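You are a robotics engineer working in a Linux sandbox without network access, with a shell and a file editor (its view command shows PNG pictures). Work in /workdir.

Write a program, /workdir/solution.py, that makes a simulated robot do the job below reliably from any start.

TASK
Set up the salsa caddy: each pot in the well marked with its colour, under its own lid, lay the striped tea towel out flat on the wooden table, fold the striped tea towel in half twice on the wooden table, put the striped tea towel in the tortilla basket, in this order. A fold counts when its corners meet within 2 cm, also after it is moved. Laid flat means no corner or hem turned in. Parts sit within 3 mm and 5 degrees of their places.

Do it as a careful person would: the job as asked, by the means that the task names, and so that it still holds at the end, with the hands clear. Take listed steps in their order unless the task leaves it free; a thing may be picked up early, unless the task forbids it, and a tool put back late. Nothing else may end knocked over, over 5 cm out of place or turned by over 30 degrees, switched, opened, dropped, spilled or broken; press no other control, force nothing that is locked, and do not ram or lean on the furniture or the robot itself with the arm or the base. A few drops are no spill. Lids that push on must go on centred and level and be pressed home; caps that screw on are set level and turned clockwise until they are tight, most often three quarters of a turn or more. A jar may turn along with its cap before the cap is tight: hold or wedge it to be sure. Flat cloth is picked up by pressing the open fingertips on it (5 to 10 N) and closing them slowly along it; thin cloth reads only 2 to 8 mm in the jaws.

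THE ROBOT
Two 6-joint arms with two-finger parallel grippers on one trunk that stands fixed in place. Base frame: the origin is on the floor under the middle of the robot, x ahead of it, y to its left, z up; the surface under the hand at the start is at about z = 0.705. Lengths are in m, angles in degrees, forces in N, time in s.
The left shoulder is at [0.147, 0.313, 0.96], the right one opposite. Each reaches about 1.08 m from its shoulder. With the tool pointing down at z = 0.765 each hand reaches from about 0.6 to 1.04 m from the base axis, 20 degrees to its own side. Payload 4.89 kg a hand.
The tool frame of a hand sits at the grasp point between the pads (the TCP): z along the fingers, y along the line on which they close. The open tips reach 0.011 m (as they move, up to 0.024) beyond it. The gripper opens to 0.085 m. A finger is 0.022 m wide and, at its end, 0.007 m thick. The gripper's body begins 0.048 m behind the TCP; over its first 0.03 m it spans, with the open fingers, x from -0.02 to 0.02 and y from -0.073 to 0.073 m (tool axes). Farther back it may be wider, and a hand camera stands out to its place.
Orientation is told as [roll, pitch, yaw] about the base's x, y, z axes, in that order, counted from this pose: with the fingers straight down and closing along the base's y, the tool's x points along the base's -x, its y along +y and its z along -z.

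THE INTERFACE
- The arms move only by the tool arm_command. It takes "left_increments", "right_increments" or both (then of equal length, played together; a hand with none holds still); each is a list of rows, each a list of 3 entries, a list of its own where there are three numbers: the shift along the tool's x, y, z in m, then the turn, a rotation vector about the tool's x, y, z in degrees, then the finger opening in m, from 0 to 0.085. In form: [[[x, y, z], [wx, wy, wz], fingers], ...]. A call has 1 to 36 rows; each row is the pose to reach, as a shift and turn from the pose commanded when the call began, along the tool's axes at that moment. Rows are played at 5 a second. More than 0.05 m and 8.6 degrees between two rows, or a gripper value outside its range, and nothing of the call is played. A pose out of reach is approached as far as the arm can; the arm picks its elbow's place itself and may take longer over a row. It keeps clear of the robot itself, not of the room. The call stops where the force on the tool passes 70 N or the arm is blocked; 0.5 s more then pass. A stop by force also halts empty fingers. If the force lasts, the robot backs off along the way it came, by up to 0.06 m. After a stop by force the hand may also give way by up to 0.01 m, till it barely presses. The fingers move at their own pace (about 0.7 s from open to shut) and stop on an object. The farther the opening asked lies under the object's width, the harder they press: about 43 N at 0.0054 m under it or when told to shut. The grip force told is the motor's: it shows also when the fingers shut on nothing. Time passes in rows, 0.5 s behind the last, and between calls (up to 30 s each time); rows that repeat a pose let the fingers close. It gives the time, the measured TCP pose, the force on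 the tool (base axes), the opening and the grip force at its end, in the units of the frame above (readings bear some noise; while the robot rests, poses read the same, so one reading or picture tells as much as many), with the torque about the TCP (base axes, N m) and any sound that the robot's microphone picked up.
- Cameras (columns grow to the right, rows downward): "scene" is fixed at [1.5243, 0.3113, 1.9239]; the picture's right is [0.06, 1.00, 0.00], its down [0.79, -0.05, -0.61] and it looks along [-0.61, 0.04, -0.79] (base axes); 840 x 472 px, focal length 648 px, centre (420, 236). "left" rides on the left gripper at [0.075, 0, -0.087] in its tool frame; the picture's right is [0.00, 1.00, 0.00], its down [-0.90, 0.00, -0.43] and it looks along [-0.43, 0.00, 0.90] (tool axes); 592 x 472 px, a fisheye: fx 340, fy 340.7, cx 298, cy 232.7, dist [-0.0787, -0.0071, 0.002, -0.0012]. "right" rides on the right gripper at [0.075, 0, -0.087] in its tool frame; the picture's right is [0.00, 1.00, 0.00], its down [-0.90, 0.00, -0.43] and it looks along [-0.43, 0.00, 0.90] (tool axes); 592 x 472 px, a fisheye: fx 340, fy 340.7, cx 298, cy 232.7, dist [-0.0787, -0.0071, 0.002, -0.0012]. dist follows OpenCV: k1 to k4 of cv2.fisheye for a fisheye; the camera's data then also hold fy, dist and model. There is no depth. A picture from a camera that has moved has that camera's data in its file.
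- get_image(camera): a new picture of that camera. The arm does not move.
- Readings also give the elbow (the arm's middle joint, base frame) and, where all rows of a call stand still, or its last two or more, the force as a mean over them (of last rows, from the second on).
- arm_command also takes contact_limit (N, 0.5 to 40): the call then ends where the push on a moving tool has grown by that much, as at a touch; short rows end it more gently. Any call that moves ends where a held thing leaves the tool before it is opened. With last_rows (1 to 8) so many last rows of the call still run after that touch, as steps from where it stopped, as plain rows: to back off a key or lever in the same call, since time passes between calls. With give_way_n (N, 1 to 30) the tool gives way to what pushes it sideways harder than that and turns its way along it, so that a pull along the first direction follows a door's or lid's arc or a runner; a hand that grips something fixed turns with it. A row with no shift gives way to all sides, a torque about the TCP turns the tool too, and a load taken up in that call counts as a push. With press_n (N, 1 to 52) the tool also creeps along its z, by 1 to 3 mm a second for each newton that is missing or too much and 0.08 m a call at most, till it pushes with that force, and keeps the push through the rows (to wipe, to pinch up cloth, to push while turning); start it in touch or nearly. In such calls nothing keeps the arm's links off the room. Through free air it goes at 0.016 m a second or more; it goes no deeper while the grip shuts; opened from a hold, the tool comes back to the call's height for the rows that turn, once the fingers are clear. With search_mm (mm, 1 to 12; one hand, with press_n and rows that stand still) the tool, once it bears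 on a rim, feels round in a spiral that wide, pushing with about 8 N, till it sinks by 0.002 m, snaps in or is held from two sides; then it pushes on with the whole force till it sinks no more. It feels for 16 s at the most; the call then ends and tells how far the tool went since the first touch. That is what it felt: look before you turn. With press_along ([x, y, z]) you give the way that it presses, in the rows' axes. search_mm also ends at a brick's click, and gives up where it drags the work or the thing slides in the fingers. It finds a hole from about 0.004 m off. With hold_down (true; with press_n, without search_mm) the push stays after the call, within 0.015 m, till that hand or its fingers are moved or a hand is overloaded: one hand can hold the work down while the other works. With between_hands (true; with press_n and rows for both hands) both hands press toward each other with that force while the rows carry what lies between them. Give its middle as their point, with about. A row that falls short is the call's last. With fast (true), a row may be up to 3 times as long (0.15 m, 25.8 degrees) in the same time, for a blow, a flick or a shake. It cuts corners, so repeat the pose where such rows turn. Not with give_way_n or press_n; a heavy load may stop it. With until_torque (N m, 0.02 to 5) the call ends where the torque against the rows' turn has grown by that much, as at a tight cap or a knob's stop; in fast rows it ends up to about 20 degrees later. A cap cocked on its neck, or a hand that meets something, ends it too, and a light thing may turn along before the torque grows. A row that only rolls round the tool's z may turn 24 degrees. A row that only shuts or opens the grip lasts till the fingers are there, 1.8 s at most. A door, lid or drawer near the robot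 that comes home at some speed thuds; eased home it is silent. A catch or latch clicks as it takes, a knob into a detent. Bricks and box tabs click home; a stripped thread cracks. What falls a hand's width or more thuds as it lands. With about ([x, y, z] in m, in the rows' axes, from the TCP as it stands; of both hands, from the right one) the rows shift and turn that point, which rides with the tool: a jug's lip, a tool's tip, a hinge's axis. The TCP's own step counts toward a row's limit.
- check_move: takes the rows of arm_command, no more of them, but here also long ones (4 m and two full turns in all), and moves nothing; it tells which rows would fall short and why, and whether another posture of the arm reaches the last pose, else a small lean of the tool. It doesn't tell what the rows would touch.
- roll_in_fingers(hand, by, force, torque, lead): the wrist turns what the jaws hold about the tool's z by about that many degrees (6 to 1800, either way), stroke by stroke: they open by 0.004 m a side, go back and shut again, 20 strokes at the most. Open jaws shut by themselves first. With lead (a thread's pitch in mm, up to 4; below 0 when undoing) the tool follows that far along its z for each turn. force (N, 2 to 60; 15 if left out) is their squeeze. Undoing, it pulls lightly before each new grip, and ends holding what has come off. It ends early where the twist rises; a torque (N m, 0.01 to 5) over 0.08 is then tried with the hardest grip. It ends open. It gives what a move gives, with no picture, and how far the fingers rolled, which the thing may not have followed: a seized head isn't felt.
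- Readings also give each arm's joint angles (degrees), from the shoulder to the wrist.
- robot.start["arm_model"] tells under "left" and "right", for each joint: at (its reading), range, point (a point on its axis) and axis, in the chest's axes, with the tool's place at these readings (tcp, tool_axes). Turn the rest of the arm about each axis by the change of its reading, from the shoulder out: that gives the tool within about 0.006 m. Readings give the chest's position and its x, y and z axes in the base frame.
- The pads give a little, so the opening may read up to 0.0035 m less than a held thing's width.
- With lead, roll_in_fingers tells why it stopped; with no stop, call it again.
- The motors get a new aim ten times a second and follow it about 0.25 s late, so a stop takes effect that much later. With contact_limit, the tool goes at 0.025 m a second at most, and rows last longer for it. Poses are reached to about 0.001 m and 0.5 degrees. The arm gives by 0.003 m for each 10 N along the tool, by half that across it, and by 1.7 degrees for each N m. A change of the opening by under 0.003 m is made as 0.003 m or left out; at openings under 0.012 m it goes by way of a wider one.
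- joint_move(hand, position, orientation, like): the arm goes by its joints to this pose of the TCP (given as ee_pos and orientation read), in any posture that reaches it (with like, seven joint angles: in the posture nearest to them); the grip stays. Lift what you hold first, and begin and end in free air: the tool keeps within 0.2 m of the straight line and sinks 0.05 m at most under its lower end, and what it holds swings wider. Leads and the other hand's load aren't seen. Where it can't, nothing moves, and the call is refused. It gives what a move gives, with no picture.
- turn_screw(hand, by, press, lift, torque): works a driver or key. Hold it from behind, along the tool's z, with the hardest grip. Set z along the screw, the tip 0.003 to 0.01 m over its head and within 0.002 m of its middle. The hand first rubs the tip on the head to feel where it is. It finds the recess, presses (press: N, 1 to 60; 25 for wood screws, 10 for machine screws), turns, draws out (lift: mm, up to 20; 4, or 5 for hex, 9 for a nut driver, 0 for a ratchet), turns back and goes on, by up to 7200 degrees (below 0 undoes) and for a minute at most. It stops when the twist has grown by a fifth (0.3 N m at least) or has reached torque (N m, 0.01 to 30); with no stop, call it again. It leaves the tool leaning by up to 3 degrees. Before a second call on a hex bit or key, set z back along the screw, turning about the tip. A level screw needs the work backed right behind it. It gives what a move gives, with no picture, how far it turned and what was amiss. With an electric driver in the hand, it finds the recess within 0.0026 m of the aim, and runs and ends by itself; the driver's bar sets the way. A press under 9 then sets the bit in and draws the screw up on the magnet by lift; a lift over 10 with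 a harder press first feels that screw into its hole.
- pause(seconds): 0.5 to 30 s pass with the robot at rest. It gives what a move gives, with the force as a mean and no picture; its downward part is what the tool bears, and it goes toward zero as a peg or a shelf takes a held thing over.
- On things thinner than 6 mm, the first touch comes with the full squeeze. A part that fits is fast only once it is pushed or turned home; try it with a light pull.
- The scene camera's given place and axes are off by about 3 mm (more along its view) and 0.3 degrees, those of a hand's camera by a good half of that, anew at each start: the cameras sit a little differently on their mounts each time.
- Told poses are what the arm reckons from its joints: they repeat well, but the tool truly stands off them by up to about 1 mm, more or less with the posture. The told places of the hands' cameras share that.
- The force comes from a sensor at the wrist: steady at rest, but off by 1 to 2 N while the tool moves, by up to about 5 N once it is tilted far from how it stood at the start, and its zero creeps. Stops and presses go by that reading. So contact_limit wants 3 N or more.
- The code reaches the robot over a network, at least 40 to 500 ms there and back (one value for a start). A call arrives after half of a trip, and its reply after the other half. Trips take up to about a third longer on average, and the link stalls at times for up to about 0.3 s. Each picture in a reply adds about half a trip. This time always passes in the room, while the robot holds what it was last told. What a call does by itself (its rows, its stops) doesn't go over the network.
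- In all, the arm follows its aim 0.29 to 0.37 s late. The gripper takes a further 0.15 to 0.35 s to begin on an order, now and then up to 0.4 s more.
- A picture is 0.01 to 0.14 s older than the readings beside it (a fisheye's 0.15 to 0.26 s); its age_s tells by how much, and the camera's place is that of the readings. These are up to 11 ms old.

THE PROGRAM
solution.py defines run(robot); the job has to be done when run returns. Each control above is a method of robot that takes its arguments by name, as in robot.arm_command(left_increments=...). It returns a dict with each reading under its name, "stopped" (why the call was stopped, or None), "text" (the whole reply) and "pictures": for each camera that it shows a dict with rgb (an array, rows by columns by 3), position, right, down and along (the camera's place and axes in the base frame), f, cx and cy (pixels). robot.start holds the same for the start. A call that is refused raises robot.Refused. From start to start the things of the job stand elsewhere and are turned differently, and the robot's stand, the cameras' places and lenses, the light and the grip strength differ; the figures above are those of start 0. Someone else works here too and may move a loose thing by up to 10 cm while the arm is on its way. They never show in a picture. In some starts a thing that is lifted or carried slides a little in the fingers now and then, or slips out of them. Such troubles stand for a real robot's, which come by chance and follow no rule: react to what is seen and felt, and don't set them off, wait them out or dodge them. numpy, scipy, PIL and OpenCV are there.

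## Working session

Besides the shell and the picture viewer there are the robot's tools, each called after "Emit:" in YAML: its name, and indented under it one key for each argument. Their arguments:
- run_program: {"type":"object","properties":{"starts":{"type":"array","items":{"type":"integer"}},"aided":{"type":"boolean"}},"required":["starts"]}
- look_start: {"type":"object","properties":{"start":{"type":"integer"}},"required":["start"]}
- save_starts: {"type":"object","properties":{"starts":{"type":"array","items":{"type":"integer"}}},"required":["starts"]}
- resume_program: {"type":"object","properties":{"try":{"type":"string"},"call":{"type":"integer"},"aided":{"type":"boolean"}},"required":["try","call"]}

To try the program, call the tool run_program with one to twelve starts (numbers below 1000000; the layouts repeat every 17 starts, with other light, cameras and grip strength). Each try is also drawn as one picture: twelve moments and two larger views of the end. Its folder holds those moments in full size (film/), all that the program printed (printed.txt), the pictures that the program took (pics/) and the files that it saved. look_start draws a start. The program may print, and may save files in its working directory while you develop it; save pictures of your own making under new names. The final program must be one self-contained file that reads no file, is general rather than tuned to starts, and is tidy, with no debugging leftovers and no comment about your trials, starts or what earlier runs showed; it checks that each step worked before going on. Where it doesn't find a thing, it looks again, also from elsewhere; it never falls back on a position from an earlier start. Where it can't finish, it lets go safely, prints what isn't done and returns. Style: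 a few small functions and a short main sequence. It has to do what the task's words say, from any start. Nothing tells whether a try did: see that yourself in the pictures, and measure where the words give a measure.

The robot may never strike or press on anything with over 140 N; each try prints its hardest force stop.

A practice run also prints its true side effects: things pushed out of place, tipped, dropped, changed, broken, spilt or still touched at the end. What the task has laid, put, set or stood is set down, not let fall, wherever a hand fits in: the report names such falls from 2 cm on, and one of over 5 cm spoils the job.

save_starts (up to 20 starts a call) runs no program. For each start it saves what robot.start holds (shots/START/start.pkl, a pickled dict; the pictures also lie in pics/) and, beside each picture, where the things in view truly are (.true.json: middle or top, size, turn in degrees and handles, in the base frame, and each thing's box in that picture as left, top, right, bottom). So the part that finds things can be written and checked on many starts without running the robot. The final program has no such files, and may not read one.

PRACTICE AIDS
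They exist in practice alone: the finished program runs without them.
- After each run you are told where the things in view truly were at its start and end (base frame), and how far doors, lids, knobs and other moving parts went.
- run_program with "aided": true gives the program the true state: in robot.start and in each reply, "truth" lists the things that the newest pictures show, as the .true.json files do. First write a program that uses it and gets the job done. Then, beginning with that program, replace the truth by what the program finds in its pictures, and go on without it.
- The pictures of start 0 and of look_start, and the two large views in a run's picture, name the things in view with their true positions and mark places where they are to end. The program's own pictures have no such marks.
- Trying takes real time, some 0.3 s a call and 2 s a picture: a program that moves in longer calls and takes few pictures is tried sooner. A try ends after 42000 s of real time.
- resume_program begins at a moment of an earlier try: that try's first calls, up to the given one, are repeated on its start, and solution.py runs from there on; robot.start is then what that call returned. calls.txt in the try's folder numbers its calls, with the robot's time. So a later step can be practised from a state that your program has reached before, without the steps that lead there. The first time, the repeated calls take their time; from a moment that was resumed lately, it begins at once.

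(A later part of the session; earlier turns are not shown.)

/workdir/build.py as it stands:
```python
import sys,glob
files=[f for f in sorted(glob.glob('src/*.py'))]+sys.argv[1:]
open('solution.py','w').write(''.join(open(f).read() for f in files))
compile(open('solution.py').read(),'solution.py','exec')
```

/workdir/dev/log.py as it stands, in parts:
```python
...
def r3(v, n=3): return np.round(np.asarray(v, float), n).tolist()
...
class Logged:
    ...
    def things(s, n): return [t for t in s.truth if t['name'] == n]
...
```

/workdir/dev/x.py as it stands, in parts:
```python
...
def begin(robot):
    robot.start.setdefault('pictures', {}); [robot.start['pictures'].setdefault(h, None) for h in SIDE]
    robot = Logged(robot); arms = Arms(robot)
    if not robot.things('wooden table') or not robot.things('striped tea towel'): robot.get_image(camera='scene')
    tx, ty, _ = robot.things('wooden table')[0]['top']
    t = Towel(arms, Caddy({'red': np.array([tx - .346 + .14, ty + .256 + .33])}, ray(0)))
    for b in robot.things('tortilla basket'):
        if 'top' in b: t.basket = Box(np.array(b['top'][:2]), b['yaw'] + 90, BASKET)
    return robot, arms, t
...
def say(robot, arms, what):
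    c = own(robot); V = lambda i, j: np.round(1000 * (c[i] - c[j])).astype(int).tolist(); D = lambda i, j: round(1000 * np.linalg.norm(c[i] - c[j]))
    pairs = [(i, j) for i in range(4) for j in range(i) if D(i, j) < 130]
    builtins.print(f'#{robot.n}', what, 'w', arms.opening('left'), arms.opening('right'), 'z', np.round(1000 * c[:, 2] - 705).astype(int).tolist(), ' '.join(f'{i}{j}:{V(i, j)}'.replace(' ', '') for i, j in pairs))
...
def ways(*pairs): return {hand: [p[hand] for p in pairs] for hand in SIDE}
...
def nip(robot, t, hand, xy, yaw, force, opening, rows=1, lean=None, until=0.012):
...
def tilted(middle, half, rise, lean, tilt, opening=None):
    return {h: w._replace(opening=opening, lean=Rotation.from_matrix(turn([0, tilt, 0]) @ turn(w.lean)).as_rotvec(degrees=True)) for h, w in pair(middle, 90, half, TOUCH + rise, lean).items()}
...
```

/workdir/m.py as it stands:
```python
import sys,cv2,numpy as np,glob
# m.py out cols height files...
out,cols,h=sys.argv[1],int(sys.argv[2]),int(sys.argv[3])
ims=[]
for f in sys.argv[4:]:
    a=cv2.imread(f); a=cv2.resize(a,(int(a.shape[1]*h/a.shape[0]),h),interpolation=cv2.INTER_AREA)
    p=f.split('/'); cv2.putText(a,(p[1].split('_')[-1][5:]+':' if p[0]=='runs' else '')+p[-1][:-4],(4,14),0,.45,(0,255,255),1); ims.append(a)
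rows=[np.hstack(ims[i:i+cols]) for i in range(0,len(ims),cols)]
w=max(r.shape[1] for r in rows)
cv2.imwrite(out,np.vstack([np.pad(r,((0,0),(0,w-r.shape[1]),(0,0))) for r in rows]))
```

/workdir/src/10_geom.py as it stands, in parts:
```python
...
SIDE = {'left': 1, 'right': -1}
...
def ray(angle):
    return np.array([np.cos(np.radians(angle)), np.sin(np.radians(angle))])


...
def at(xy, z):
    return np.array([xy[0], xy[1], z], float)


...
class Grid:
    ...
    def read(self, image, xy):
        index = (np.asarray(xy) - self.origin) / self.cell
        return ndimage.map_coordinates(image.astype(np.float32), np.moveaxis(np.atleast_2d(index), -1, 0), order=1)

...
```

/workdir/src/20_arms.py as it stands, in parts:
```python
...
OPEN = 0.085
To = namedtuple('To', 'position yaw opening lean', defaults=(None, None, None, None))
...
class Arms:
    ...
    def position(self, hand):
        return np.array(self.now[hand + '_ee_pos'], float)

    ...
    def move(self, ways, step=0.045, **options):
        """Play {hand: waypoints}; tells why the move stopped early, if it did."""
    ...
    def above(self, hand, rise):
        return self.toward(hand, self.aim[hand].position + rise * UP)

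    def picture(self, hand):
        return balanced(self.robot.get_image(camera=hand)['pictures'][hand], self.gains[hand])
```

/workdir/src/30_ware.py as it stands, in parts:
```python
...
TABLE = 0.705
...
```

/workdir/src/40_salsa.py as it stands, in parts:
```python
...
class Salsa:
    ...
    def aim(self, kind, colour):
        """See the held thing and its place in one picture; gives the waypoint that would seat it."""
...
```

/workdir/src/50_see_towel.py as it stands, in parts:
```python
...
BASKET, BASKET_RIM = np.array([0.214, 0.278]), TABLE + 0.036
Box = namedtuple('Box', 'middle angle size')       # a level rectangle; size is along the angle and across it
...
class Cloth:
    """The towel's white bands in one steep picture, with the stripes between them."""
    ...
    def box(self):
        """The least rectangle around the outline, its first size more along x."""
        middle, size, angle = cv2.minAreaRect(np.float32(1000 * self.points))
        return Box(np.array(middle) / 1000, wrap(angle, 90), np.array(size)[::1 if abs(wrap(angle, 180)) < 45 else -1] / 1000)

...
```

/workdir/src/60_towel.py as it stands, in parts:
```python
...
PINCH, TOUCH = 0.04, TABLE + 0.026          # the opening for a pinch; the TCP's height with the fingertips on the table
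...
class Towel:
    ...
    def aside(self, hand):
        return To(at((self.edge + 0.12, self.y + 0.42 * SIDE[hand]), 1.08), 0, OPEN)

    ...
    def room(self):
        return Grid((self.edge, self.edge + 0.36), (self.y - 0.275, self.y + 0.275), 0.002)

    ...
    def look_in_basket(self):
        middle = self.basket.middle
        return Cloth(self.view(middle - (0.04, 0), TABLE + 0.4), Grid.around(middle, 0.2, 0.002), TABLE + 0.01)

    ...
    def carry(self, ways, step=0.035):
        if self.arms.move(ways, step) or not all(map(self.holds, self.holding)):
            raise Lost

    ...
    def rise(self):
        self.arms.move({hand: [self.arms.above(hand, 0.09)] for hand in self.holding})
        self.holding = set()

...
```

View /workdir/viz/a.png

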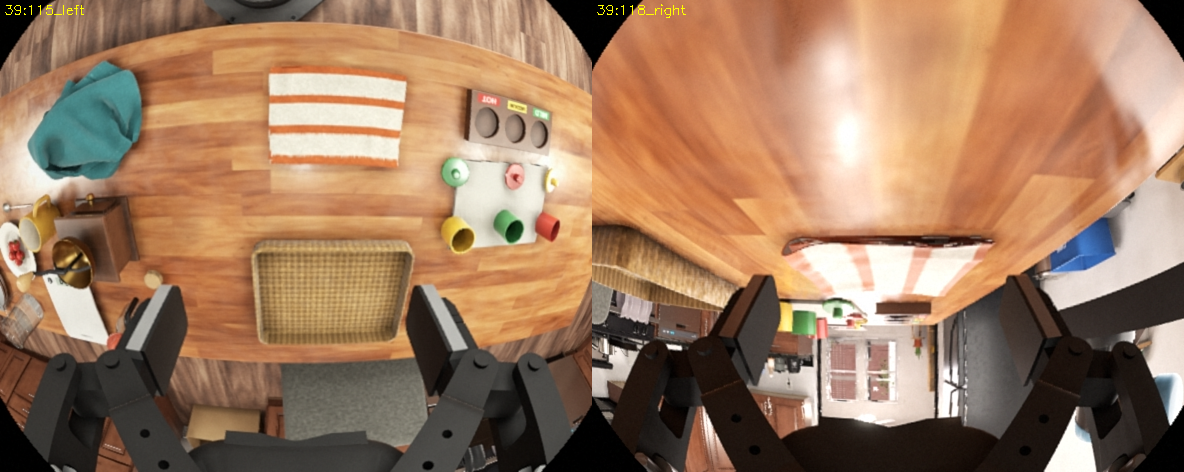

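```bash
cd /workdir
cat > dev/e30.py <<'E'
def basket_at(robot): return [b['middle'] for b in robot.things('tortilla basket') if 'middle' in b]
def run(robot):
    robot, arms, t = begin(robot)
    cloth = Cloth(arms.picture('left'), t.room()); box = cloth.box(); say(robot, arms, f'start {r3(box.size)} {r3(box.middle)} {box.angle:.1f} {t.basket}')
    xy = box.middle + (box.size[0] / 2 - 0.010) * ray(box.angle)
    nip(robot, t, 'left', xy, box.angle, 6, 0.05)
    b = t.basket; way = ray(b.angle)
    P = lambda d, rise: To(at(b.middle + d * way, TOUCH + rise), b.angle)
    t.holding = {'left'}
    t.carry({'left': [P(-0.17, 0.1)]}, 0.02); say(robot, arms, f'before {basket_at(robot)}')
    t.carry({'left': [P(-0.07, 0.11)]}, 0.02); say(robot, arms, f'over {basket_at(robot)}')
    t.carry({'left': [P(0.02, 0.05)]}, 0.02); say(robot, arms, f'down {basket_at(robot)}')
    t.carry({'left': [P(0.07, 0.025)]}, 0.015); say(robot, arms, f'in {basket_at(robot)}')
    t.carry({'left': [P(0.073, 0.01)]}, 0.015)
    arms.move({'left': [To(opening=0.04)]}); say(robot, arms, 'open')
    t.rise(); say(robot, arms, f'released {basket_at(robot)}')
    t.look_in_basket()
E
python3 build.py dev/log.py dev/x.py dev/e30.py
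```

```text
(no output)
```

Emit:
resume_program:
  try: "030_start39"
  call: 84
  aided: true

```text
start 39: the program ran to its end; ended at 206 s after 16 calls; force stops 0; side effects: none; picture: runs/031_start39/film.png
truly, at the start (base frame, m): salsa pot middle [0.668, 0.537, 0.738], turned 88.0 degrees; salsa lid middle [0.574, 0.394, 0.726], turned -50.0 degrees; salsa pot middle [0.686, 0.415, 0.738], turned -78.0 degrees; salsa lid middle [0.568, 0.658, 0.726], turned 167.0 degrees; salsa pot middle [0.668, 0.665, 0.736], turned 127.0 degrees; salsa lid middle [0.57, 0.539, 0.728], turned -133.0 degrees; striped tea towel middle [0.519, 0.18, 0.73], its own corners [[0.504, 0.141, 0.706], [0.494, 0.3, 0.706], [0.535, 0.242, 0.706], [0.531, 0.019, 0.706]], 22% lying open; wooden table top [0.686, -0.136, 0.705], turned 0.0 degrees; tortilla basket top [0.79, 0.19, 0.709], turned -87.0 degrees; salsa caddy middle [0.467, 0.52, 0.717], turned -90.0 degrees; salsa pot board middle [0.635, 0.531, 0.709], turned -87.0 degrees; coffee mill crank middle [0.69, -0.337, 0.903], turned to 0.0 degrees (shut 0.0, open 360.0); tortilla basket middle [0.79, 0.19, 0.725], turned -87.0 degrees
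truly, at the end (base frame, m): salsa pot middle [0.668, 0.537, 0.738], turned 88.0 degrees; salsa lid middle [0.574, 0.394, 0.726], turned -50.0 degrees; salsa pot middle [0.686, 0.415, 0.738], turned -78.0 degrees; salsa lid middle [0.568, 0.658, 0.726], turned 167.0 degrees; salsa pot middle [0.668, 0.665, 0.736], turned 127.0 degrees; salsa lid middle [0.57, 0.539, 0.728], turned -133.0 degrees; striped tea towel middle [0.822, 0.188, 0.717], its own corners [[0.723, 0.128, 0.712], [0.731, 0.122, 0.71], [0.752, 0.159, 0.728], [0.723, 0.127, 0.714]], 23% lying open; wooden table top [0.686, -0.136, 0.705], turned 0.0 degrees; tortilla basket top [0.824, 0.185, 0.709], turned -90.0 degrees; coffee mill crank middle [0.69, -0.337, 0.903], turned to 0.0 degrees (shut 0.0, open 360.0); teal gym shorts middle [0.47, -0.283, 0.74], its own corners (two of the hem, then the upper outer ends) [[0.519, -0.294, 0.706], [0.514, -0.177, 0.706], [0.403, -0.164, 0.71], [0.38, -0.312, 0.707]], the middle of its top edge [0.449, -0.206, 0.706], 18% lying open; tortilla basket middle [0.824, 0.185, 0.725], turned -90.0 degrees; coffee mill middle [0.69, -0.27, 0.788], turned -90.0 degrees; coffee mill drawer middle [0.668, -0.27, 0.737], slid to 0.0 (shut 0.0, open 0.075); mug middle [0.644, -0.431, 0.751], turned 150.0 degrees
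truly, parts that move: coffee mill crank turns from 0 (shut) to 360 (open) degrees: 0 at the start, 0 to 0 on the way, 0 at the end; coffee mill drawer slides from 0 (shut) to 75 (open) mm: 0 at the start, 0 to 0 on the way, 0 at the end
#1 start [0.137, 0.222] [0.492, 0.181] -0.7 Box(middle=array([0.824, 0.185]), angle=0.0, size=array([0.214, 0.278])) w 0.0851 0.0851 z [3, 1, 6, 5] 10:[9,-3,-2] 20:[1,-2,3] 21:[-8,1,5] 30:[-2,0,2] 31:[-11,3,4] 32:[-3,2,-1]
#7 F6 o0.05 rows1 z0.7298 f4.6,4.7 w0.0115 w 0.0026 0.0851 z [4, 1, 10, 5] 10:[9,-3,-3] 20:[12,12,6] 21:[3,15,9] 30:[-2,0,1] 31:[-11,3,4] 32:[-14,-12,-5]
#8 before [] w 0.0026 0.0851 z [3, 1, 7, 5] 10:[10,-1,-2] 20:[-6,39,4] 21:[-16,40,6] 30:[-2,-1,2] 31:[-12,0,4] 32:[4,-40,-2]
#9 over [] w 0.0026 0.0851 z [3, 1, 8, 5] 10:[9,-4,-2] 20:[29,9,5] 21:[20,13,7] 30:[-2,0,2] 31:[-11,4,4] 32:[-31,-9,-3]
#10 down [] w 0.0026 0.0851 z [48, 34, 43, 56] 10:[-5,-5,-14] 20:[7,37,-5] 21:[12,42,9] 30:[2,2,8] 31:[7,7,22] 32:[-5,-35,13]
#11 in [] w 0.0026 0.0851 z [7, 5, 23, 9] 10:[8,-6,-2] 20:[27,32,16] 21:[19,38,18] 30:[0,-1,2] 31:[-8,5,4] 32:[-27,-33,-14]
#13 open w 0.0403 0.0851 z [7, 5, 23, 9] 10:[8,-6,-2] 20:[29,31,16] 21:[21,37,18] 30:[0,-1,2] 31:[-8,5,4] 32:[-29,-32,-14]
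#14 released [] w 0.0403 0.0851 z [7, 5, 23, 9] 10:[8,-6,-2] 20:[29,31,16] 21:[21,37,18] 30:[0,-1,2] 31:[-8,5,4] 32:[-29,-32,-14]
```

```bash
cd /workdir && cut -c1-200 runs/031_start39/log.txt; python3 m.py viz/a.png 2 472 runs/031_start39/pics/*.png
```

```text
#1 PIC left
   TOWEL [[0.413,0.079,0.708],[0.422,0.076,0.706],[0.414,0.077,0.711],[0.411,0.079,0.71]] open 0.25 top 0.722
#2 t=182/5 l [0.55,0.181,0.751] o=[0.1,0.4,-0.9] F=[0.7,0.4,-0.3] w=0.0506 g=0.0  
#3 t=185/12 l [0.5503,0.1811,0.7301] o=[0.2,0.3,-0.9] F=[-0.1,-0.2,2.3] w=0.0509 g=1.1 {'contact_limit': 4} stopped in row 7 (left hand): the force on the tool changed by as much as was asked; the com
   TOWEL [[0.413,0.079,0.708],[0.422,0.076,0.706],[0.415,0.077,0.712],[0.411,0.079,0.71]] open 0.26 top 0.718
#4 t=186/17 l [0.5505,0.181,0.7298] o=[0.2,0.3,-0.9] F=[-0.4,0.0,4.6] w=0.0509 g=1.0 {'press_n': 6} 
#5 t=189/36 l [0.5506,0.181,0.733] o=[-0.1,-0.2,-0.9] F=[-0.6,-0.3,4.7] w=0.0115 g=1.8 {'press_n': 6} 
   TOWEL [[0.416,0.079,0.709],[0.424,0.076,0.706],[0.428,0.082,0.713],[0.413,0.08,0.711]] open 0.24 top 0.746
#6 t=190/45 l [0.5499,0.1815,0.7336] o=[0.1,0.3,-0.9] F=[0.2,0.3,0.6] w=0.0026 g=4.3  
   TOWEL [[0.415,0.079,0.709],[0.424,0.076,0.706],[0.428,0.082,0.713],[0.413,0.08,0.711]] open 0.24 top 0.747
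#7 t=192/53 l [0.5502,0.1809,0.7733] o=[0.1,0.3,-0.9] F=[0.1,0.6,-0.6] w=0.0026 g=3.9  
   TOWEL [[0.418,0.08,0.709],[0.427,0.077,0.706],[0.43,0.092,0.715],[0.416,0.08,0.71]] open 0.24 top 0.764
#8 t=194/64 l [0.6545,0.1849,0.8293] o=[0.1,0.5,0.1] F=[-0.3,0.2,-0.9] w=0.0026 g=3.6  
   TOWEL [[0.562,0.095,0.708],[0.572,0.094,0.706],[0.556,0.134,0.712],[0.56,0.094,0.71]] open 0.17 top 0.82
#9 t=196/76 l [0.7538,0.1846,0.8384] o=[0.1,0.5,0.1] F=[-0.8,-0.3,-0.6] w=0.0026 g=4.2  
   TOWEL [[0.625,0.136,0.708],[0.634,0.132,0.706],[0.654,0.145,0.713],[0.623,0.136,0.71]] open 0.15 top 0.829
#10 t=198/88 l [0.8445,0.1849,0.7818] o=[0.1,-0.2,0.1] F=[0.3,-0.1,0.5] w=0.0026 g=4.2  
   TOWEL [[0.722,0.124,0.753],[0.717,0.119,0.739],[0.729,0.161,0.748],[0.724,0.126,0.761]] open 0.18 top 0.773
#11 t=199/98 l [0.8944,0.1853,0.7569] o=[0.1,-0.2,0.1] F=[0.0,0.4,0.1] w=0.0026 g=3.7  
   TOWEL [[0.721,0.127,0.712],[0.729,0.121,0.71],[0.748,0.159,0.728],[0.721,0.126,0.714]] open 0.22 top 0.757
#12 t=200/106 l [0.898,0.185,0.7415] o=[0.1,-0.3,0.1] F=[-0.1,0.3,0.7] w=0.0026 g=4.2  
   TOWEL [[0.723,0.128,0.712],[0.731,0.121,0.71],[0.751,0.158,0.727],[0.723,0.127,0.714]] open 0.22 top 0.744
#13 t=202/115 l [0.898,0.185,0.7416] o=[0.0,-0.3,0.1] F=[-0.1,0.0,0.6] w=0.0403 g=0.1  
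   TOWEL [[0.723,0.128,0.712],[0.731,0.122,0.71],[0.752,0.159,0.728],[0.723,0.127,0.714]] open 0.23 top 0.743
#14 t=203/120 l [0.8975,0.1853,0.8309] o=[0.0,-0.3,0.1] F=[0.4,0.0,-0.6] w=0.0403 g=0.0  
   TOWEL [[0.723,0.128,0.712],[0.731,0.122,0.71],[0.752,0.159,0.728],[0.723,0.127,0.714]] open 0.23 top 0.745
#15 t=206/125 l [0.7841,0.1846,1.1044] o=[0.2,0.1,-0.3] F=[0.2,-0.1,-0.4] w=0.0851 g=0.1  
#15 t=206/125 r [0.4596,-0.3012,1.0794] o=[-0.1,0.1,0.1] F=[0.3,0.1,0.2] w=0.0851 g=0.1  
#16 PIC left
```

View /workdir/viz/a.png

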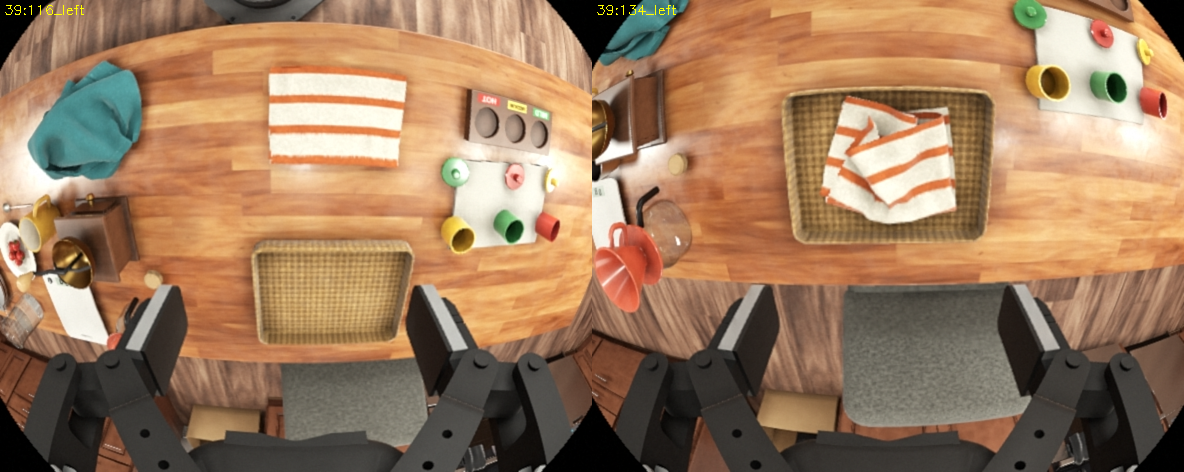

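```bash
cd /workdir
sed -i 's/(box.size\[0\] \/ 2 - 0.010)/0.076/' dev/e30.py && python3 build.py dev/log.py dev/x.py dev/e30.py
```

```text
(no output)
```

Emit:
resume_program:
  try: "030_start39"
  call: 84
  aided: true

```text
start 39: the program crashed; ended at 180 s after 1 calls; force stops 0; side effects: none; picture: runs/032_start39/film.png
truly, at the start (base frame, m): salsa pot middle [0.668, 0.537, 0.738], turned 88.0 degrees; salsa lid middle [0.574, 0.394, 0.726], turned -50.0 degrees; salsa pot middle [0.686, 0.415, 0.738], turned -78.0 degrees; salsa lid middle [0.568, 0.658, 0.726], turned 167.0 degrees; salsa pot middle [0.668, 0.665, 0.736], turned 127.0 degrees; salsa lid middle [0.57, 0.539, 0.728], turned -133.0 degrees; striped tea towel middle [0.519, 0.18, 0.73], its own corners [[0.504, 0.141, 0.706], [0.494, 0.3, 0.706], [0.535, 0.242, 0.706], [0.531, 0.019, 0.706]], 22% lying open; wooden table top [0.686, -0.136, 0.705], turned 0.0 degrees; tortilla basket top [0.79, 0.19, 0.709], turned -87.0 degrees; salsa caddy middle [0.467, 0.52, 0.717], turned -90.0 degrees; salsa pot board middle [0.635, 0.531, 0.709], turned -87.0 degrees; coffee mill crank middle [0.69, -0.337, 0.903], turned to 0.0 degrees (shut 0.0, open 360.0); tortilla basket middle [0.79, 0.19, 0.725], turned -87.0 degrees
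truly, at the end (base frame, m): salsa pot middle [0.668, 0.537, 0.738], turned 88.0 degrees; salsa lid middle [0.574, 0.394, 0.726], turned -50.0 degrees; salsa pot middle [0.686, 0.415, 0.738], turned -78.0 degrees; salsa lid middle [0.568, 0.658, 0.726], turned 167.0 degrees; salsa pot middle [0.668, 0.665, 0.736], turned 127.0 degrees; salsa lid middle [0.57, 0.539, 0.728], turned -133.0 degrees; striped tea towel middle [0.49, 0.18, 0.709], its own corners [[0.413, 0.079, 0.708], [0.422, 0.076, 0.706], [0.414, 0.077, 0.711], [0.411, 0.079, 0.71]], 25% lying open; wooden table top [0.686, -0.136, 0.705], turned 0.0 degrees; tortilla basket top [0.824, 0.185, 0.709], turned -90.0 degrees; coffee mill crank middle [0.69, -0.337, 0.903], turned to 0.0 degrees (shut 0.0, open 360.0); teal gym shorts middle [0.47, -0.283, 0.74], its own corners (two of the hem, then the upper outer ends) [[0.519, -0.294, 0.706], [0.514, -0.177, 0.706], [0.403, -0.164, 0.71], [0.38, -0.312, 0.707]], the middle of its top edge [0.449, -0.206, 0.706], 18% lying open; coffee mill middle [0.69, -0.27, 0.788], turned -90.0 degrees; coffee mill drawer middle [0.668, -0.27, 0.737], slid to 0.0 (shut 0.0, open 0.075); mug middle [0.644, -0.431, 0.751], turned 150.0 degrees
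truly, parts that move: coffee mill crank turns from 0 (shut) to 360 (open) degrees: 0 at the start, 0 to 0 on the way, 0 at the end; coffee mill drawer slides from 0 (shut) to 75 (open) mm: 0 at the start, 0 to 0 on the way, 0 at the end
Traceback (most recent call last):
  File "solution.py", line 1190, in run
    robot, arms, t = begin(robot)
                     ~~~~~^^^^^^^
  File "solution.py", line 1146, in begin
    tx, ty, _ = robot.things('wooden table')[0]['top']
                ~~~~~~~~~~~~~~~~~~~~~~~~~~~~^^^
IndexError: list index out of range
```

```bash
cd /workdir && python3 m.py viz/a.png 2 472 runs/032_start39/pics/*.png
```

```text
(no output)
```

View /workdir/viz/a.png

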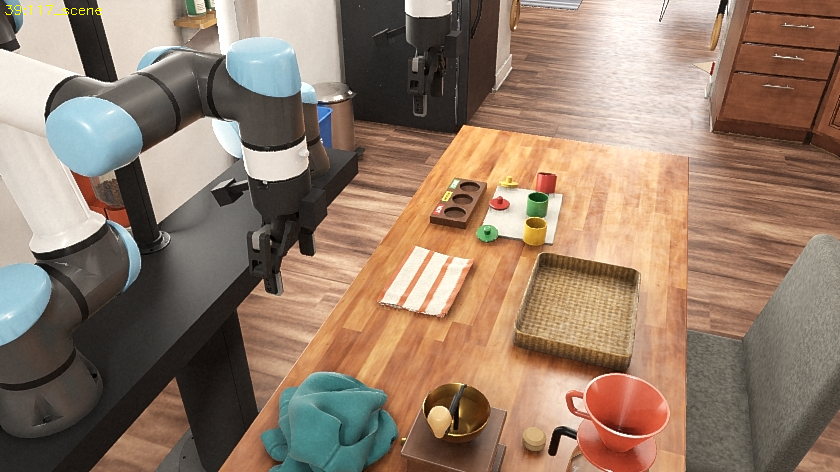

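```bash
cd /workdir && ls -R runs/032_start39 | head -30; cat runs/032_start39/log.txt | cut -c1-300; head -c 600 runs/032_start39/truth001.json; echo; cat runs/032_start39/printed.txt | head -5; tail -3 runs/032_start39/calls.txt; tail -30 solution.py
```

```text
runs/032_start39:
calls.txt
film
film.png
log.txt
pics
printed.txt
solution.py
truth001.json

runs/032_start39/film:
00_175s.png
01_175s.png
02_175s.png
03_180s.png
04_180s.png
05_180s.png
06_180s.png
07_180s.png
08_180s.png
09_180s.png
10_180s.png
11_180s.png

runs/032_start39/pics:
117_scene.json
117_scene.png
#1 PIC scene
   TOWEL [[0.413,0.079,0.708],[0.422,0.076,0.706],[0.414,0.077,0.711],[0.411,0.079,0.71]] open 0.25 top 0.722
[{"name": "salsa pot", "centre": [0.668, 0.537, 0.738], "size": [0.054, 0.054, 0.048], "yaw": 88.0, "tilt": 0, "foot_top_z": [0.714, 0.762]}, {"name": "salsa lid", "centre": [0.574, 0.394, 0.726], "size": [0.054, 0.054, 0.029], "yaw": -50.0, "tilt": 19, "foot_top_z": [0.7, 0.752]}, {"name": "salsa pot", "centre": [0.686, 0.415, 0.738], "size": [0.054, 0.054, 0.048], "yaw": -78.0, "tilt": 0, "foot_top_z": [0.714, 0.762]}, {"name": "salsa lid", "centre": [0.568, 0.658, 0.726], "size": [0.054, 0.054, 0.029], "yaw": 167.0, "tilt": 21, "foot_top_z": [0.701, 0.752]}, {"name": "salsa pot", "centre": 
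Traceback (most recent call last):
83 175.2 s arm_command
84 179.4 s arm_command
85 179.6 s get_image
    M(arms.above(hand, 0.04), step=0.015)
    say(robot, arms, f'F{force} o{opening} rows{rows} z{z} f{f},{f2} w{w}')
def unnip(t, hand, opening):
    arms = t.arms; M = lambda *w, **k: arms.move({hand: list(w)}, **k)
    M(arms.above(hand, -0.04), step=0.015); M(To(), To(opening=opening), To(), press_n=3); M(arms.above(hand, 0.06))
def tilted(middle, half, rise, lean, tilt, opening=None):
    return {h: w._replace(opening=opening, lean=Rotation.from_matrix(turn([0, tilt, 0]) @ turn(w.lean)).as_rotvec(degrees=True)) for h, w in pair(middle, 90, half, TOUCH + rise, lean).items()}
def draw(robot, t, half, x, lean, tilt=35, y=None):
    arms = t.arms; y = t.y if y is None else y
    t.carry(ways(tilted((t.edge + 0.03, t.y), half, 0.03, lean, 0), tilted((t.edge + x - 0.025, y), half, 0.025, lean, tilt), tilted((t.edge + x, y), half, 0.009, lean, tilt)), 0.02); say(robot, arms, 'drawn')
    arms.move({hand: [To(opening=0.018)] for hand in SIDE}); say(robot, arms, 'opened')
    arms.move(ways(tilted((t.edge + x + 0.04, y), half, 0.035, lean, tilt)), step=0.015)
    t.rise(); say(robot, arms, f"released top {robot.things('striped tea towel')[0]['top_z']}")
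def basket_at(robot): return [b['middle'] for b in robot.things('tortilla basket') if 'middle' in b]
def run(robot):
    robot, arms, t = begin(robot)
    cloth = Cloth(arms.picture('left'), t.room()); box = cloth.box(); say(robot, arms, f'start {r3(box.size)} {r3(box.middle)} {box.angle:.1f} {t.basket}')
    xy = box.middle + 0.076 * ray(box.angle)
    nip(robot, t, 'left', xy, box.angle, 6, 0.05)
    b = t.basket; way = ray(b.angle)
    P = lambda d, rise: To(at(b.middle + d * way, TOUCH + rise), b.angle)
    t.holding = {'left'}
    t.carry({'left': [P(-0.17, 0.1)]}, 0.02); say(robot, arms, f'before {basket_at(robot)}')
    t.carry({'left': [P(-0.07, 0.11)]}, 0.02); say(robot, arms, f'over {basket_at(robot)}')
    t.carry({'left': [P(0.02, 0.05)]}, 0.02); say(robot, arms, f'down {basket_at(robot)}')
    t.carry({'left': [P(0.07, 0.025)]}, 0.015); say(robot, arms, f'in {basket_at(robot)}')
    t.carry({'left': [P(0.073, 0.01)]}, 0.015)
    arms.move({'left': [To(opening=0.04)]}); say(robot, arms, 'open')
    t.rise(); say(robot, arms, f'released {basket_at(robot)}')
    t.look_in_basket()
```

```bash
cd /workdir && sed -i "s/robot.get_image(camera='scene')/robot.get_image(camera='left')/" dev/x.py && python3 build.py dev/log.py dev/x.py dev/e30.py
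```

```text
(no output)
```

Emit:
resume_program:
  try: "030_start39"
  call: 84
  aided: true

```text
start 39: the program ran to its end; ended at 207 s after 17 calls; force stops 0; side effects: none; picture: runs/033_start39/film.png
truly, at the start (base frame, m): salsa pot middle [0.668, 0.537, 0.738], turned 88.0 degrees; salsa lid middle [0.574, 0.394, 0.726], turned -50.0 degrees; salsa pot middle [0.686, 0.415, 0.738], turned -78.0 degrees; salsa lid middle [0.568, 0.658, 0.726], turned 167.0 degrees; salsa pot middle [0.668, 0.665, 0.736], turned 127.0 degrees; salsa lid middle [0.57, 0.539, 0.728], turned -133.0 degrees; striped tea towel middle [0.519, 0.18, 0.73], its own corners [[0.504, 0.141, 0.706], [0.494, 0.3, 0.706], [0.535, 0.242, 0.706], [0.531, 0.019, 0.706]], 22% lying open; wooden table top [0.686, -0.136, 0.705], turned 0.0 degrees; tortilla basket top [0.79, 0.19, 0.709], turned -87.0 degrees; salsa caddy middle [0.467, 0.52, 0.717], turned -90.0 degrees; salsa pot board middle [0.635, 0.531, 0.709], turned -87.0 degrees; coffee mill crank middle [0.69, -0.337, 0.903], turned to 0.0 degrees (shut 0.0, open 360.0); tortilla basket middle [0.79, 0.19, 0.725], turned -87.0 degrees
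truly, at the end (base frame, m): salsa pot middle [0.668, 0.537, 0.738], turned 88.0 degrees; salsa lid middle [0.574, 0.394, 0.726], turned -50.0 degrees; salsa pot middle [0.686, 0.415, 0.738], turned -78.0 degrees; salsa lid middle [0.568, 0.658, 0.726], turned 167.0 degrees; salsa pot middle [0.668, 0.665, 0.736], turned 127.0 degrees; salsa lid middle [0.57, 0.539, 0.728], turned -133.0 degrees; striped tea towel middle [0.813, 0.187, 0.714], its own corners [[0.717, 0.097, 0.716], [0.732, 0.097, 0.71], [0.758, 0.096, 0.718], [0.717, 0.098, 0.722]], 26% lying open; wooden table top [0.686, -0.136, 0.705], turned 0.0 degrees; tortilla basket top [0.824, 0.185, 0.709], turned -90.0 degrees; coffee mill crank middle [0.69, -0.337, 0.903], turned to 0.0 degrees (shut 0.0, open 360.0); teal gym shorts middle [0.47, -0.283, 0.74], its own corners (two of the hem, then the upper outer ends) [[0.519, -0.294, 0.706], [0.514, -0.177, 0.706], [0.403, -0.164, 0.71], [0.38, -0.312, 0.707]], the middle of its top edge [0.449, -0.206, 0.706], 18% lying open; tortilla basket middle [0.824, 0.185, 0.725], turned -90.0 degrees; coffee mill middle [0.69, -0.27, 0.788], turned -90.0 degrees; coffee mill drawer middle [0.668, -0.27, 0.737], slid to 0.0 (shut 0.0, open 0.075); mug middle [0.644, -0.431, 0.751], turned 150.0 degrees
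truly, parts that move: coffee mill crank turns from 0 (shut) to 360 (open) degrees: 0 at the start, 0 to 0 on the way, 0 at the end; coffee mill drawer slides from 0 (shut) to 75 (open) mm: 0 at the start, 0 to 0 on the way, 0 at the end
#2 start [0.137, 0.221] [0.492, 0.182] -0.7 Box(middle=array([0.824, 0.185]), angle=0.0, size=array([0.214, 0.278])) w 0.0851 0.0851 z [3, 1, 6, 5] 10:[9,-3,-2] 20:[1,-2,3] 21:[-8,1,5] 30:[-2,0,2] 31:[-11,3,4] 32:[-3,2,-1]
#8 F6 o0.05 rows1 z0.7296 f3.9,5.9 w0.0096 w 0.0019 0.0851 z [3, 1, 9, 5] 10:[10,-4,-2] 20:[20,3,6] 21:[10,7,8] 30:[-2,0,2] 31:[-12,4,4] 32:[-22,-3,-4]
#9 before [] w 0.0019 0.0851 z [3, 1, 6, 5] 10:[11,-3,-2] 20:[25,8,3] 21:[14,11,5] 30:[-2,0,2] 31:[-13,3,4] 32:[-27,-8,-1]
#10 over [] w 0.0019 0.0851 z [4, 1, 8, 6] 10:[13,1,-3] 20:[30,11,4] 21:[17,10,7] 30:[-2,-1,2] 31:[-15,-2,5] 32:[-32,-12,-2]
#11 down [] w 0.0019 0.0851 z [46, 45, 43, 51] 10:[14,4,-1] 20:[32,3,-3] 21:[18,-1,-2] 30:[-1,-2,5] 31:[-15,-6,6] 32:[-33,-5,8]
#12 in [] w 0.0019 0.0851 z [13, 5, 13, 18] 10:[15,0,-8] 20:[41,-1,0] 21:[26,-1,8] 30:[0,1,5] 31:[-15,1,13] 32:[-41,2,5]
#14 open w 0.04 0.0851 z [11, 5, 13, 17] 10:[15,0,-6] 20:[41,-1,2] 21:[26,-1,8] 30:[0,1,6] 31:[-15,1,12] 32:[-41,2,4]
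#15 released [] w 0.04 0.0851 z [11, 5, 13, 17] 10:[15,0,-6] 20:[41,-1,2] 21:[26,-1,8] 30:[0,1,6] 31:[-15,1,12] 32:[-41,2,4]
```

```bash
cd /workdir && python3 m.py viz/a.png 2 472 $(ls runs/033_start39/pics/*.png | tail -1)
```

```text
(no output)
```

View /workdir/viz/a.png

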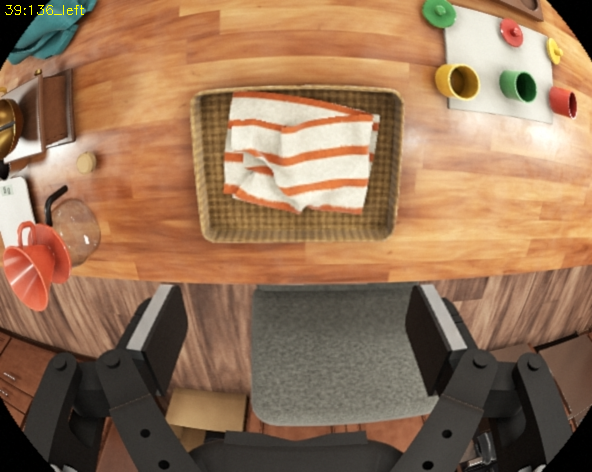

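```bash
cd /workdir
cat > dev/e31.py <<'E'
def basket_at(robot): return [b['centre'] for b in robot.things('tortilla basket') if 'centre' in b]
def side_view(arms, x, y): arms.move({'right': [To(at((x, y), TABLE + 0.2), 90, OPEN, np.array([45, 0, 0])), To(at((x, y), TABLE + 0.07), 90, OPEN, np.array([45, 0, 0]))]}); arms.picture('right')
def run(robot):
    robot, arms, t = begin(robot)
    for h in SIDE: arms.aim[h] = arms.aim[h]._replace(opening=0)
    l, r = arms.position('left')[:2], arms.position('right')[:2]; t.holding = set(SIDE); half = np.linalg.norm(l - r) / 2; b = t.basket; y = b.middle[1]; x = t.edge + 0.21
    t.carry(ways(tilted((t.edge + 0.03, t.y), half, 0.03, 20, 0), tilted((x - 0.025, y), half, 0.025, 20, 0), tilted((x, y), half, 0.007, 20, 0)), 0.02); say(robot, arms, 'drawn')
    arms.move({hand: [To(opening=0.025)] for hand in SIDE})
    t.rise(); say(robot, arms, f"released top {robot.things('striped tea towel')[0]['top_z']}")
    arms.move({'left': [To(at((x, y), TOUCH + 0.09), 90, 0.05)]})
    side_view(arms, x - 0.03, y - 0.19)
    L = lambda *w, **k: arms.move({'left': list(w)}, **k)
    L(To(at((x + 0.012, y), TOUCH + 0.008), 90), step=0.02); arms.picture('right')
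    L(To(at((x - 0.002, y), TOUCH + 0.009), 90, 0)); say(robot, arms, 'closed'); arms.picture('right')
    t.holding = {'left'}
    t.carry({'left': [arms.above('left', 0.2)]}, 0.02); say(robot, arms, 'hang'); arms.picture('right')
    P = lambda d, rise, tilt: To(at(b.middle + (d, 0), TOUCH + rise), 90, None, np.array([0, -tilt, 0]))
    t.carry({'left': [P(0.15, 0.21, 35), P(0.15, 0.12, 35)], 'right': [arms.above('right', 0.2), t.aside('right')]}, 0.025); say(robot, arms, f'beyond {basket_at(robot)}')
    t.carry({'left': [P(0.07, 0.09, 35), P(-0.02, 0.04, 35)]}, 0.02); say(robot, arms, f'down {basket_at(robot)}')
    t.carry({'left': [P(-0.06, 0.03, 35), P(-0.075, 0.014, 35)]}, 0.015); say(robot, arms, f'in {basket_at(robot)}')
    L(To(opening=0.018)); L(P(-0.095, 0.05, 35))
    t.rise(); say(robot, arms, f'released {basket_at(robot)}')
    t.look_in_basket()
E
python3 build.py dev/log.py dev/x.py dev/e31.py
```

```text
(no output)
```

Emit:
resume_program:
  try: "029_start39"
  call: 79
  aided: true

```text
start 39: the program ran to its end; ended at 206 s after 20 calls; force stops 0; side effects: none; picture: runs/034_start39/film.png
truly, at the start (base frame, m): salsa pot middle [0.668, 0.537, 0.738], turned 88.0 degrees; salsa lid middle [0.574, 0.394, 0.726], turned -50.0 degrees; salsa pot middle [0.686, 0.415, 0.738], turned -78.0 degrees; salsa lid middle [0.568, 0.658, 0.726], turned 167.0 degrees; salsa pot middle [0.668, 0.665, 0.736], turned 127.0 degrees; salsa lid middle [0.57, 0.539, 0.728], turned -133.0 degrees; striped tea towel middle [0.519, 0.18, 0.73], its own corners [[0.504, 0.141, 0.706], [0.494, 0.3, 0.706], [0.535, 0.242, 0.706], [0.531, 0.019, 0.706]], 22% lying open; wooden table top [0.686, -0.136, 0.705], turned 0.0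 degrees; tortilla basket top [0.79, 0.19, 0.709], turned -87.0 degrees; salsa caddy middle [0.467, 0.52, 0.717], turned -90.0 degrees; salsa pot board middle [0.635, 0.531, 0.709], turned -87.0 degrees; coffee mill crank middle [0.69, -0.337, 0.903], turned to 0.0 degrees (shut 0.0, open 360.0); tortilla basket middle [0.79, 0.19, 0.725], turned -87.0 degrees
truly, at the end (base frame, m): salsa pot middle [0.668, 0.537, 0.738], turned 88.0 degrees; salsa lid middle [0.574, 0.394, 0.726], turned -50.0 degrees; salsa pot middle [0.686, 0.415, 0.738], turned -78.0 degrees; salsa lid middle [0.568, 0.658, 0.726], turned 167.0 degrees; salsa pot middle [0.668, 0.665, 0.736], turned 127.0 degrees; salsa lid middle [0.57, 0.539, 0.728], turned -133.0 degrees; striped tea towel middle [0.832, 0.182, 0.717], its own corners [[0.915, 0.096, 0.71], [0.902, 0.084, 0.71], [0.913, 0.112, 0.71], [0.92, 0.117, 0.711]], 24% lying open; wooden table top [0.686, -0.136, 0.705], turned 0.0 degrees; tortilla basket top [0.816, 0.187, 0.709], turned -89.0 degrees; coffee mill crank middle [0.69, -0.337, 0.903], turned to 0.0 degrees (shut 0.0, open 360.0); teal gym shorts middle [0.47, -0.283, 0.74], its own corners (two of the hem, then the upper outer ends) [[0.519, -0.294, 0.706], [0.514, -0.177, 0.706], [0.403, -0.164, 0.71], [0.38, -0.312, 0.707]], the middle of its top edge [0.449, -0.206, 0.706], 18% lying open; tortilla basket middle [0.816, 0.187, 0.725], turned -89.0 degrees; coffee mill middle [0.69, -0.27, 0.788], turned -90.0 degrees; coffee mill drawer middle [0.668, -0.27, 0.737], slid to 0.0 (shut 0.0, open 0.075); mug middle [0.644, -0.431, 0.751], turned 150.0 degrees
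truly, parts that move: coffee mill crank turns from 0 (shut) to 360 (open) degrees: 0 at the start, 0 to 0 on the way, 0 at the end; coffee mill drawer slides from 0 (shut) to 75 (open) mm: 0 at the start, 0 to 0 on the way, 0 at the end
#1 drawn w 0.0032 0.0029 z [1, 1, 4, 2] 10:[14,-3,0] 20:[-5,-4,3] 21:[-19,-1,3] 30:[-4,-1,1] 31:[-18,2,1] 32:[1,3,-2]
#3 released top 0.729 w 0.0253 0.025 z [1, 1, 5, 2] 10:[13,-4,0] 20:[-5,-3,4] 21:[-18,1,4] 30:[-5,-1,1] 31:[-18,3,1] 32:[0,2,-3]
#9 closed w 0.0032 0.0848 z [1, 1, 4, 2] 10:[13,-3,0] 20:[-6,-3,3] 21:[-19,0,3] 30:[-5,0,1] 31:[-18,3,1] 32:[1,3,-2]
#11 hang w 0.0032 0.0848 z [40, 48, 47, 40] 10:[25,3,8] 20:[-11,-3,7] 21:[-36,-6,-1] 30:[-10,2,0] 31:[-35,-1,-8] 32:[1,5,-7]
#13 beyond [[0.824, 0.185, 0.725]] w 0.0029 0.0848 z [5, 1, 1, 1] 10:[18,-6,-4] 20:[-23,3,-4] 21:[-41,9,0] 30:[-20,18,-4] 31:[-38,24,0] 32:[3,15,0]
#14 down [[0.824, 0.185, 0.725]] w 0.0029 0.0848 z [19, 34, 19, 19] 10:[-3,-23,15] 20:[-4,10,0] 21:[-1,33,-15] 30:[5,25,0] 31:[8,48,-15] 32:[9,15,0]
#15 in [[0.824, 0.185, 0.725]] w 0.0029 0.0848 z [5, 5, 5, 7] 10:[-13,-11,0] 20:[-1,17,0] 21:[12,28,0] 30:[5,22,2] 31:[18,33,2] 32:[6,5,2]
#18 released [[0.816, 0.187, 0.725]] w 0.0176 0.0848 z [5, 5, 5, 6] 10:[-13,-12,0] 20:[-2,16,0] 21:[11,28,0] 30:[5,21,1] 31:[18,33,1] 32:[7,5,1]
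```

```bash
cd /workdir && python3 m.py viz/a.png 3 400 $(ls runs/034_start39/pics/*.png | tail -5)
```

```text
(no output)
```

View /workdir/viz/a.png

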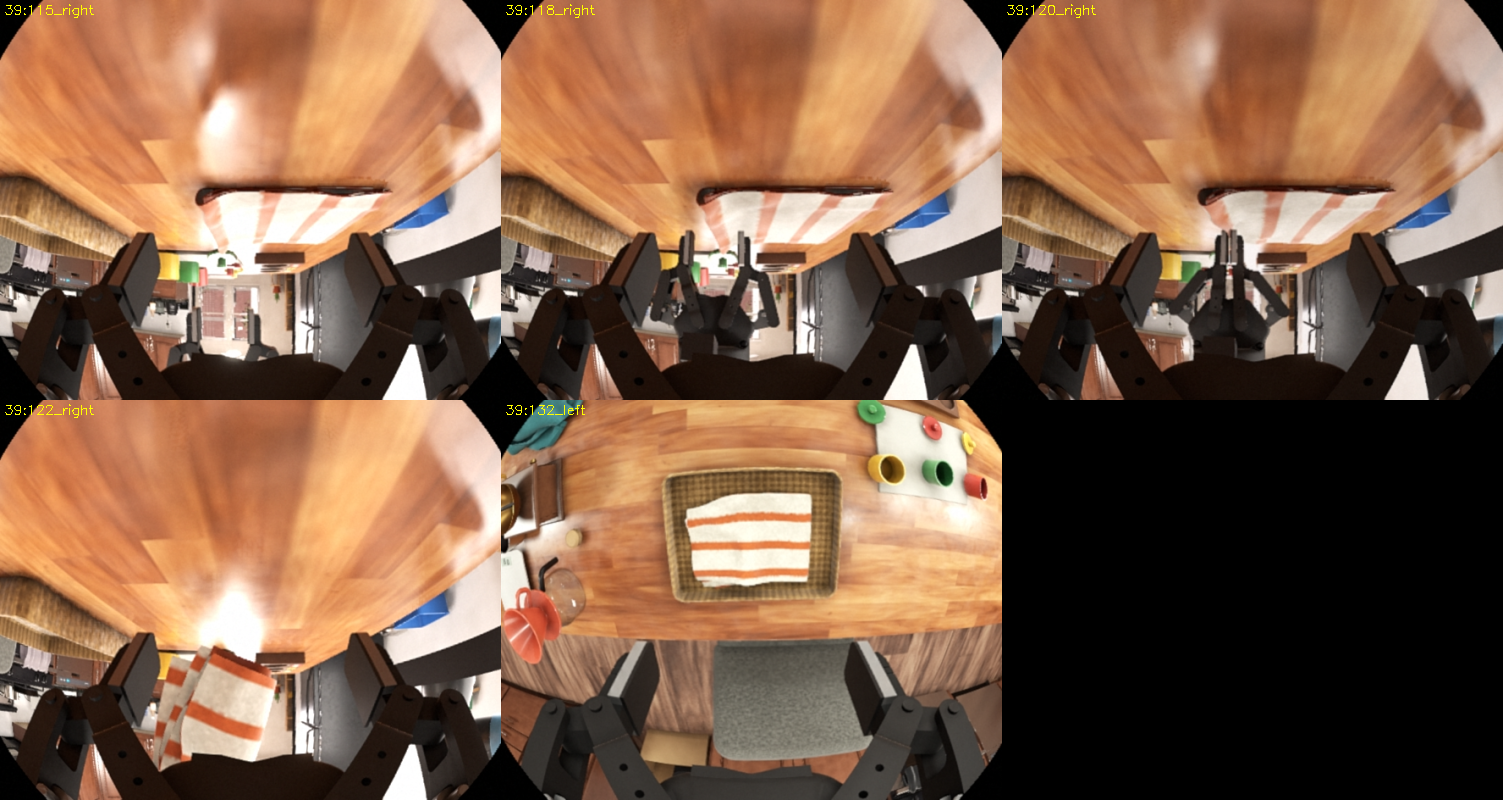

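```bash
cd /workdir
cat > dev/e32.py <<'E'
def basket_at(robot): return [b['centre'] for b in robot.things('tortilla basket') if 'centre' in b]
def run(robot):
    robot, arms, t = begin(robot)
    arms.aim['left'] = arms.aim['left']._replace(opening=0); b = Box(np.array([.824, .185]), 0, BASKET)
    L = lambda *w, **k: arms.move({'left': list(w)}, **k)
    t.holding = {'left'}
    P = lambda d, rise, tilt: To(at(b.middle + (d, 0), TOUCH + rise), 90, None, np.array([0, -tilt, 0]))
    t.carry({'left': [P(-0.16, 0.085, 0)]}, 0.02); say(robot, arms, f'before {basket_at(robot)}'); arms.picture('right')
    t.carry({'left': [P(-0.07, 0.09, 0)]}, 0.02); say(robot, arms, f'over {basket_at(robot)}'); arms.picture('right')
    t.carry({'left': [P(0.02, 0.045, 15)]}, 0.02); say(robot, arms, f'down {basket_at(robot)}')
    t.carry({'left': [P(0.055, 0.03, 25), P(0.068, 0.022, 27)]}, 0.015); say(robot, arms, f'in {basket_at(robot)}')
    L(To(opening=0.02)); L(P(0.068, 0.06, 27))
    t.rise(); say(robot, arms, f"released {basket_at(robot)} top {robot.things('striped tea towel')[0]['top_z']}")
    arms.move({'right': [arms.above('right', 0.2)]})
    t.look_in_basket()
E
python3 - <<'E'
import re
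s=open('/workdir/dev/x.py').read()
s=s.replace("    tx, ty, _ = robot.things('wooden table')[0]['top']\n","    tx, ty, _ = (robot.things('wooden table') or [{'top': (.686, -.136, 0)}])[0]['top']\n")
open('/workdir/dev/x.py','w').write(s)
E
python3 build.py dev/log.py dev/x.py dev/e32.py; sed -n 86,90p runs/034_start39/calls.txt
```

```text
86 181.6 s arm_command
87 181.8 s get_image
88 183.7 s arm_command
89 183.9 s get_image
90 186.8 s arm_command
```

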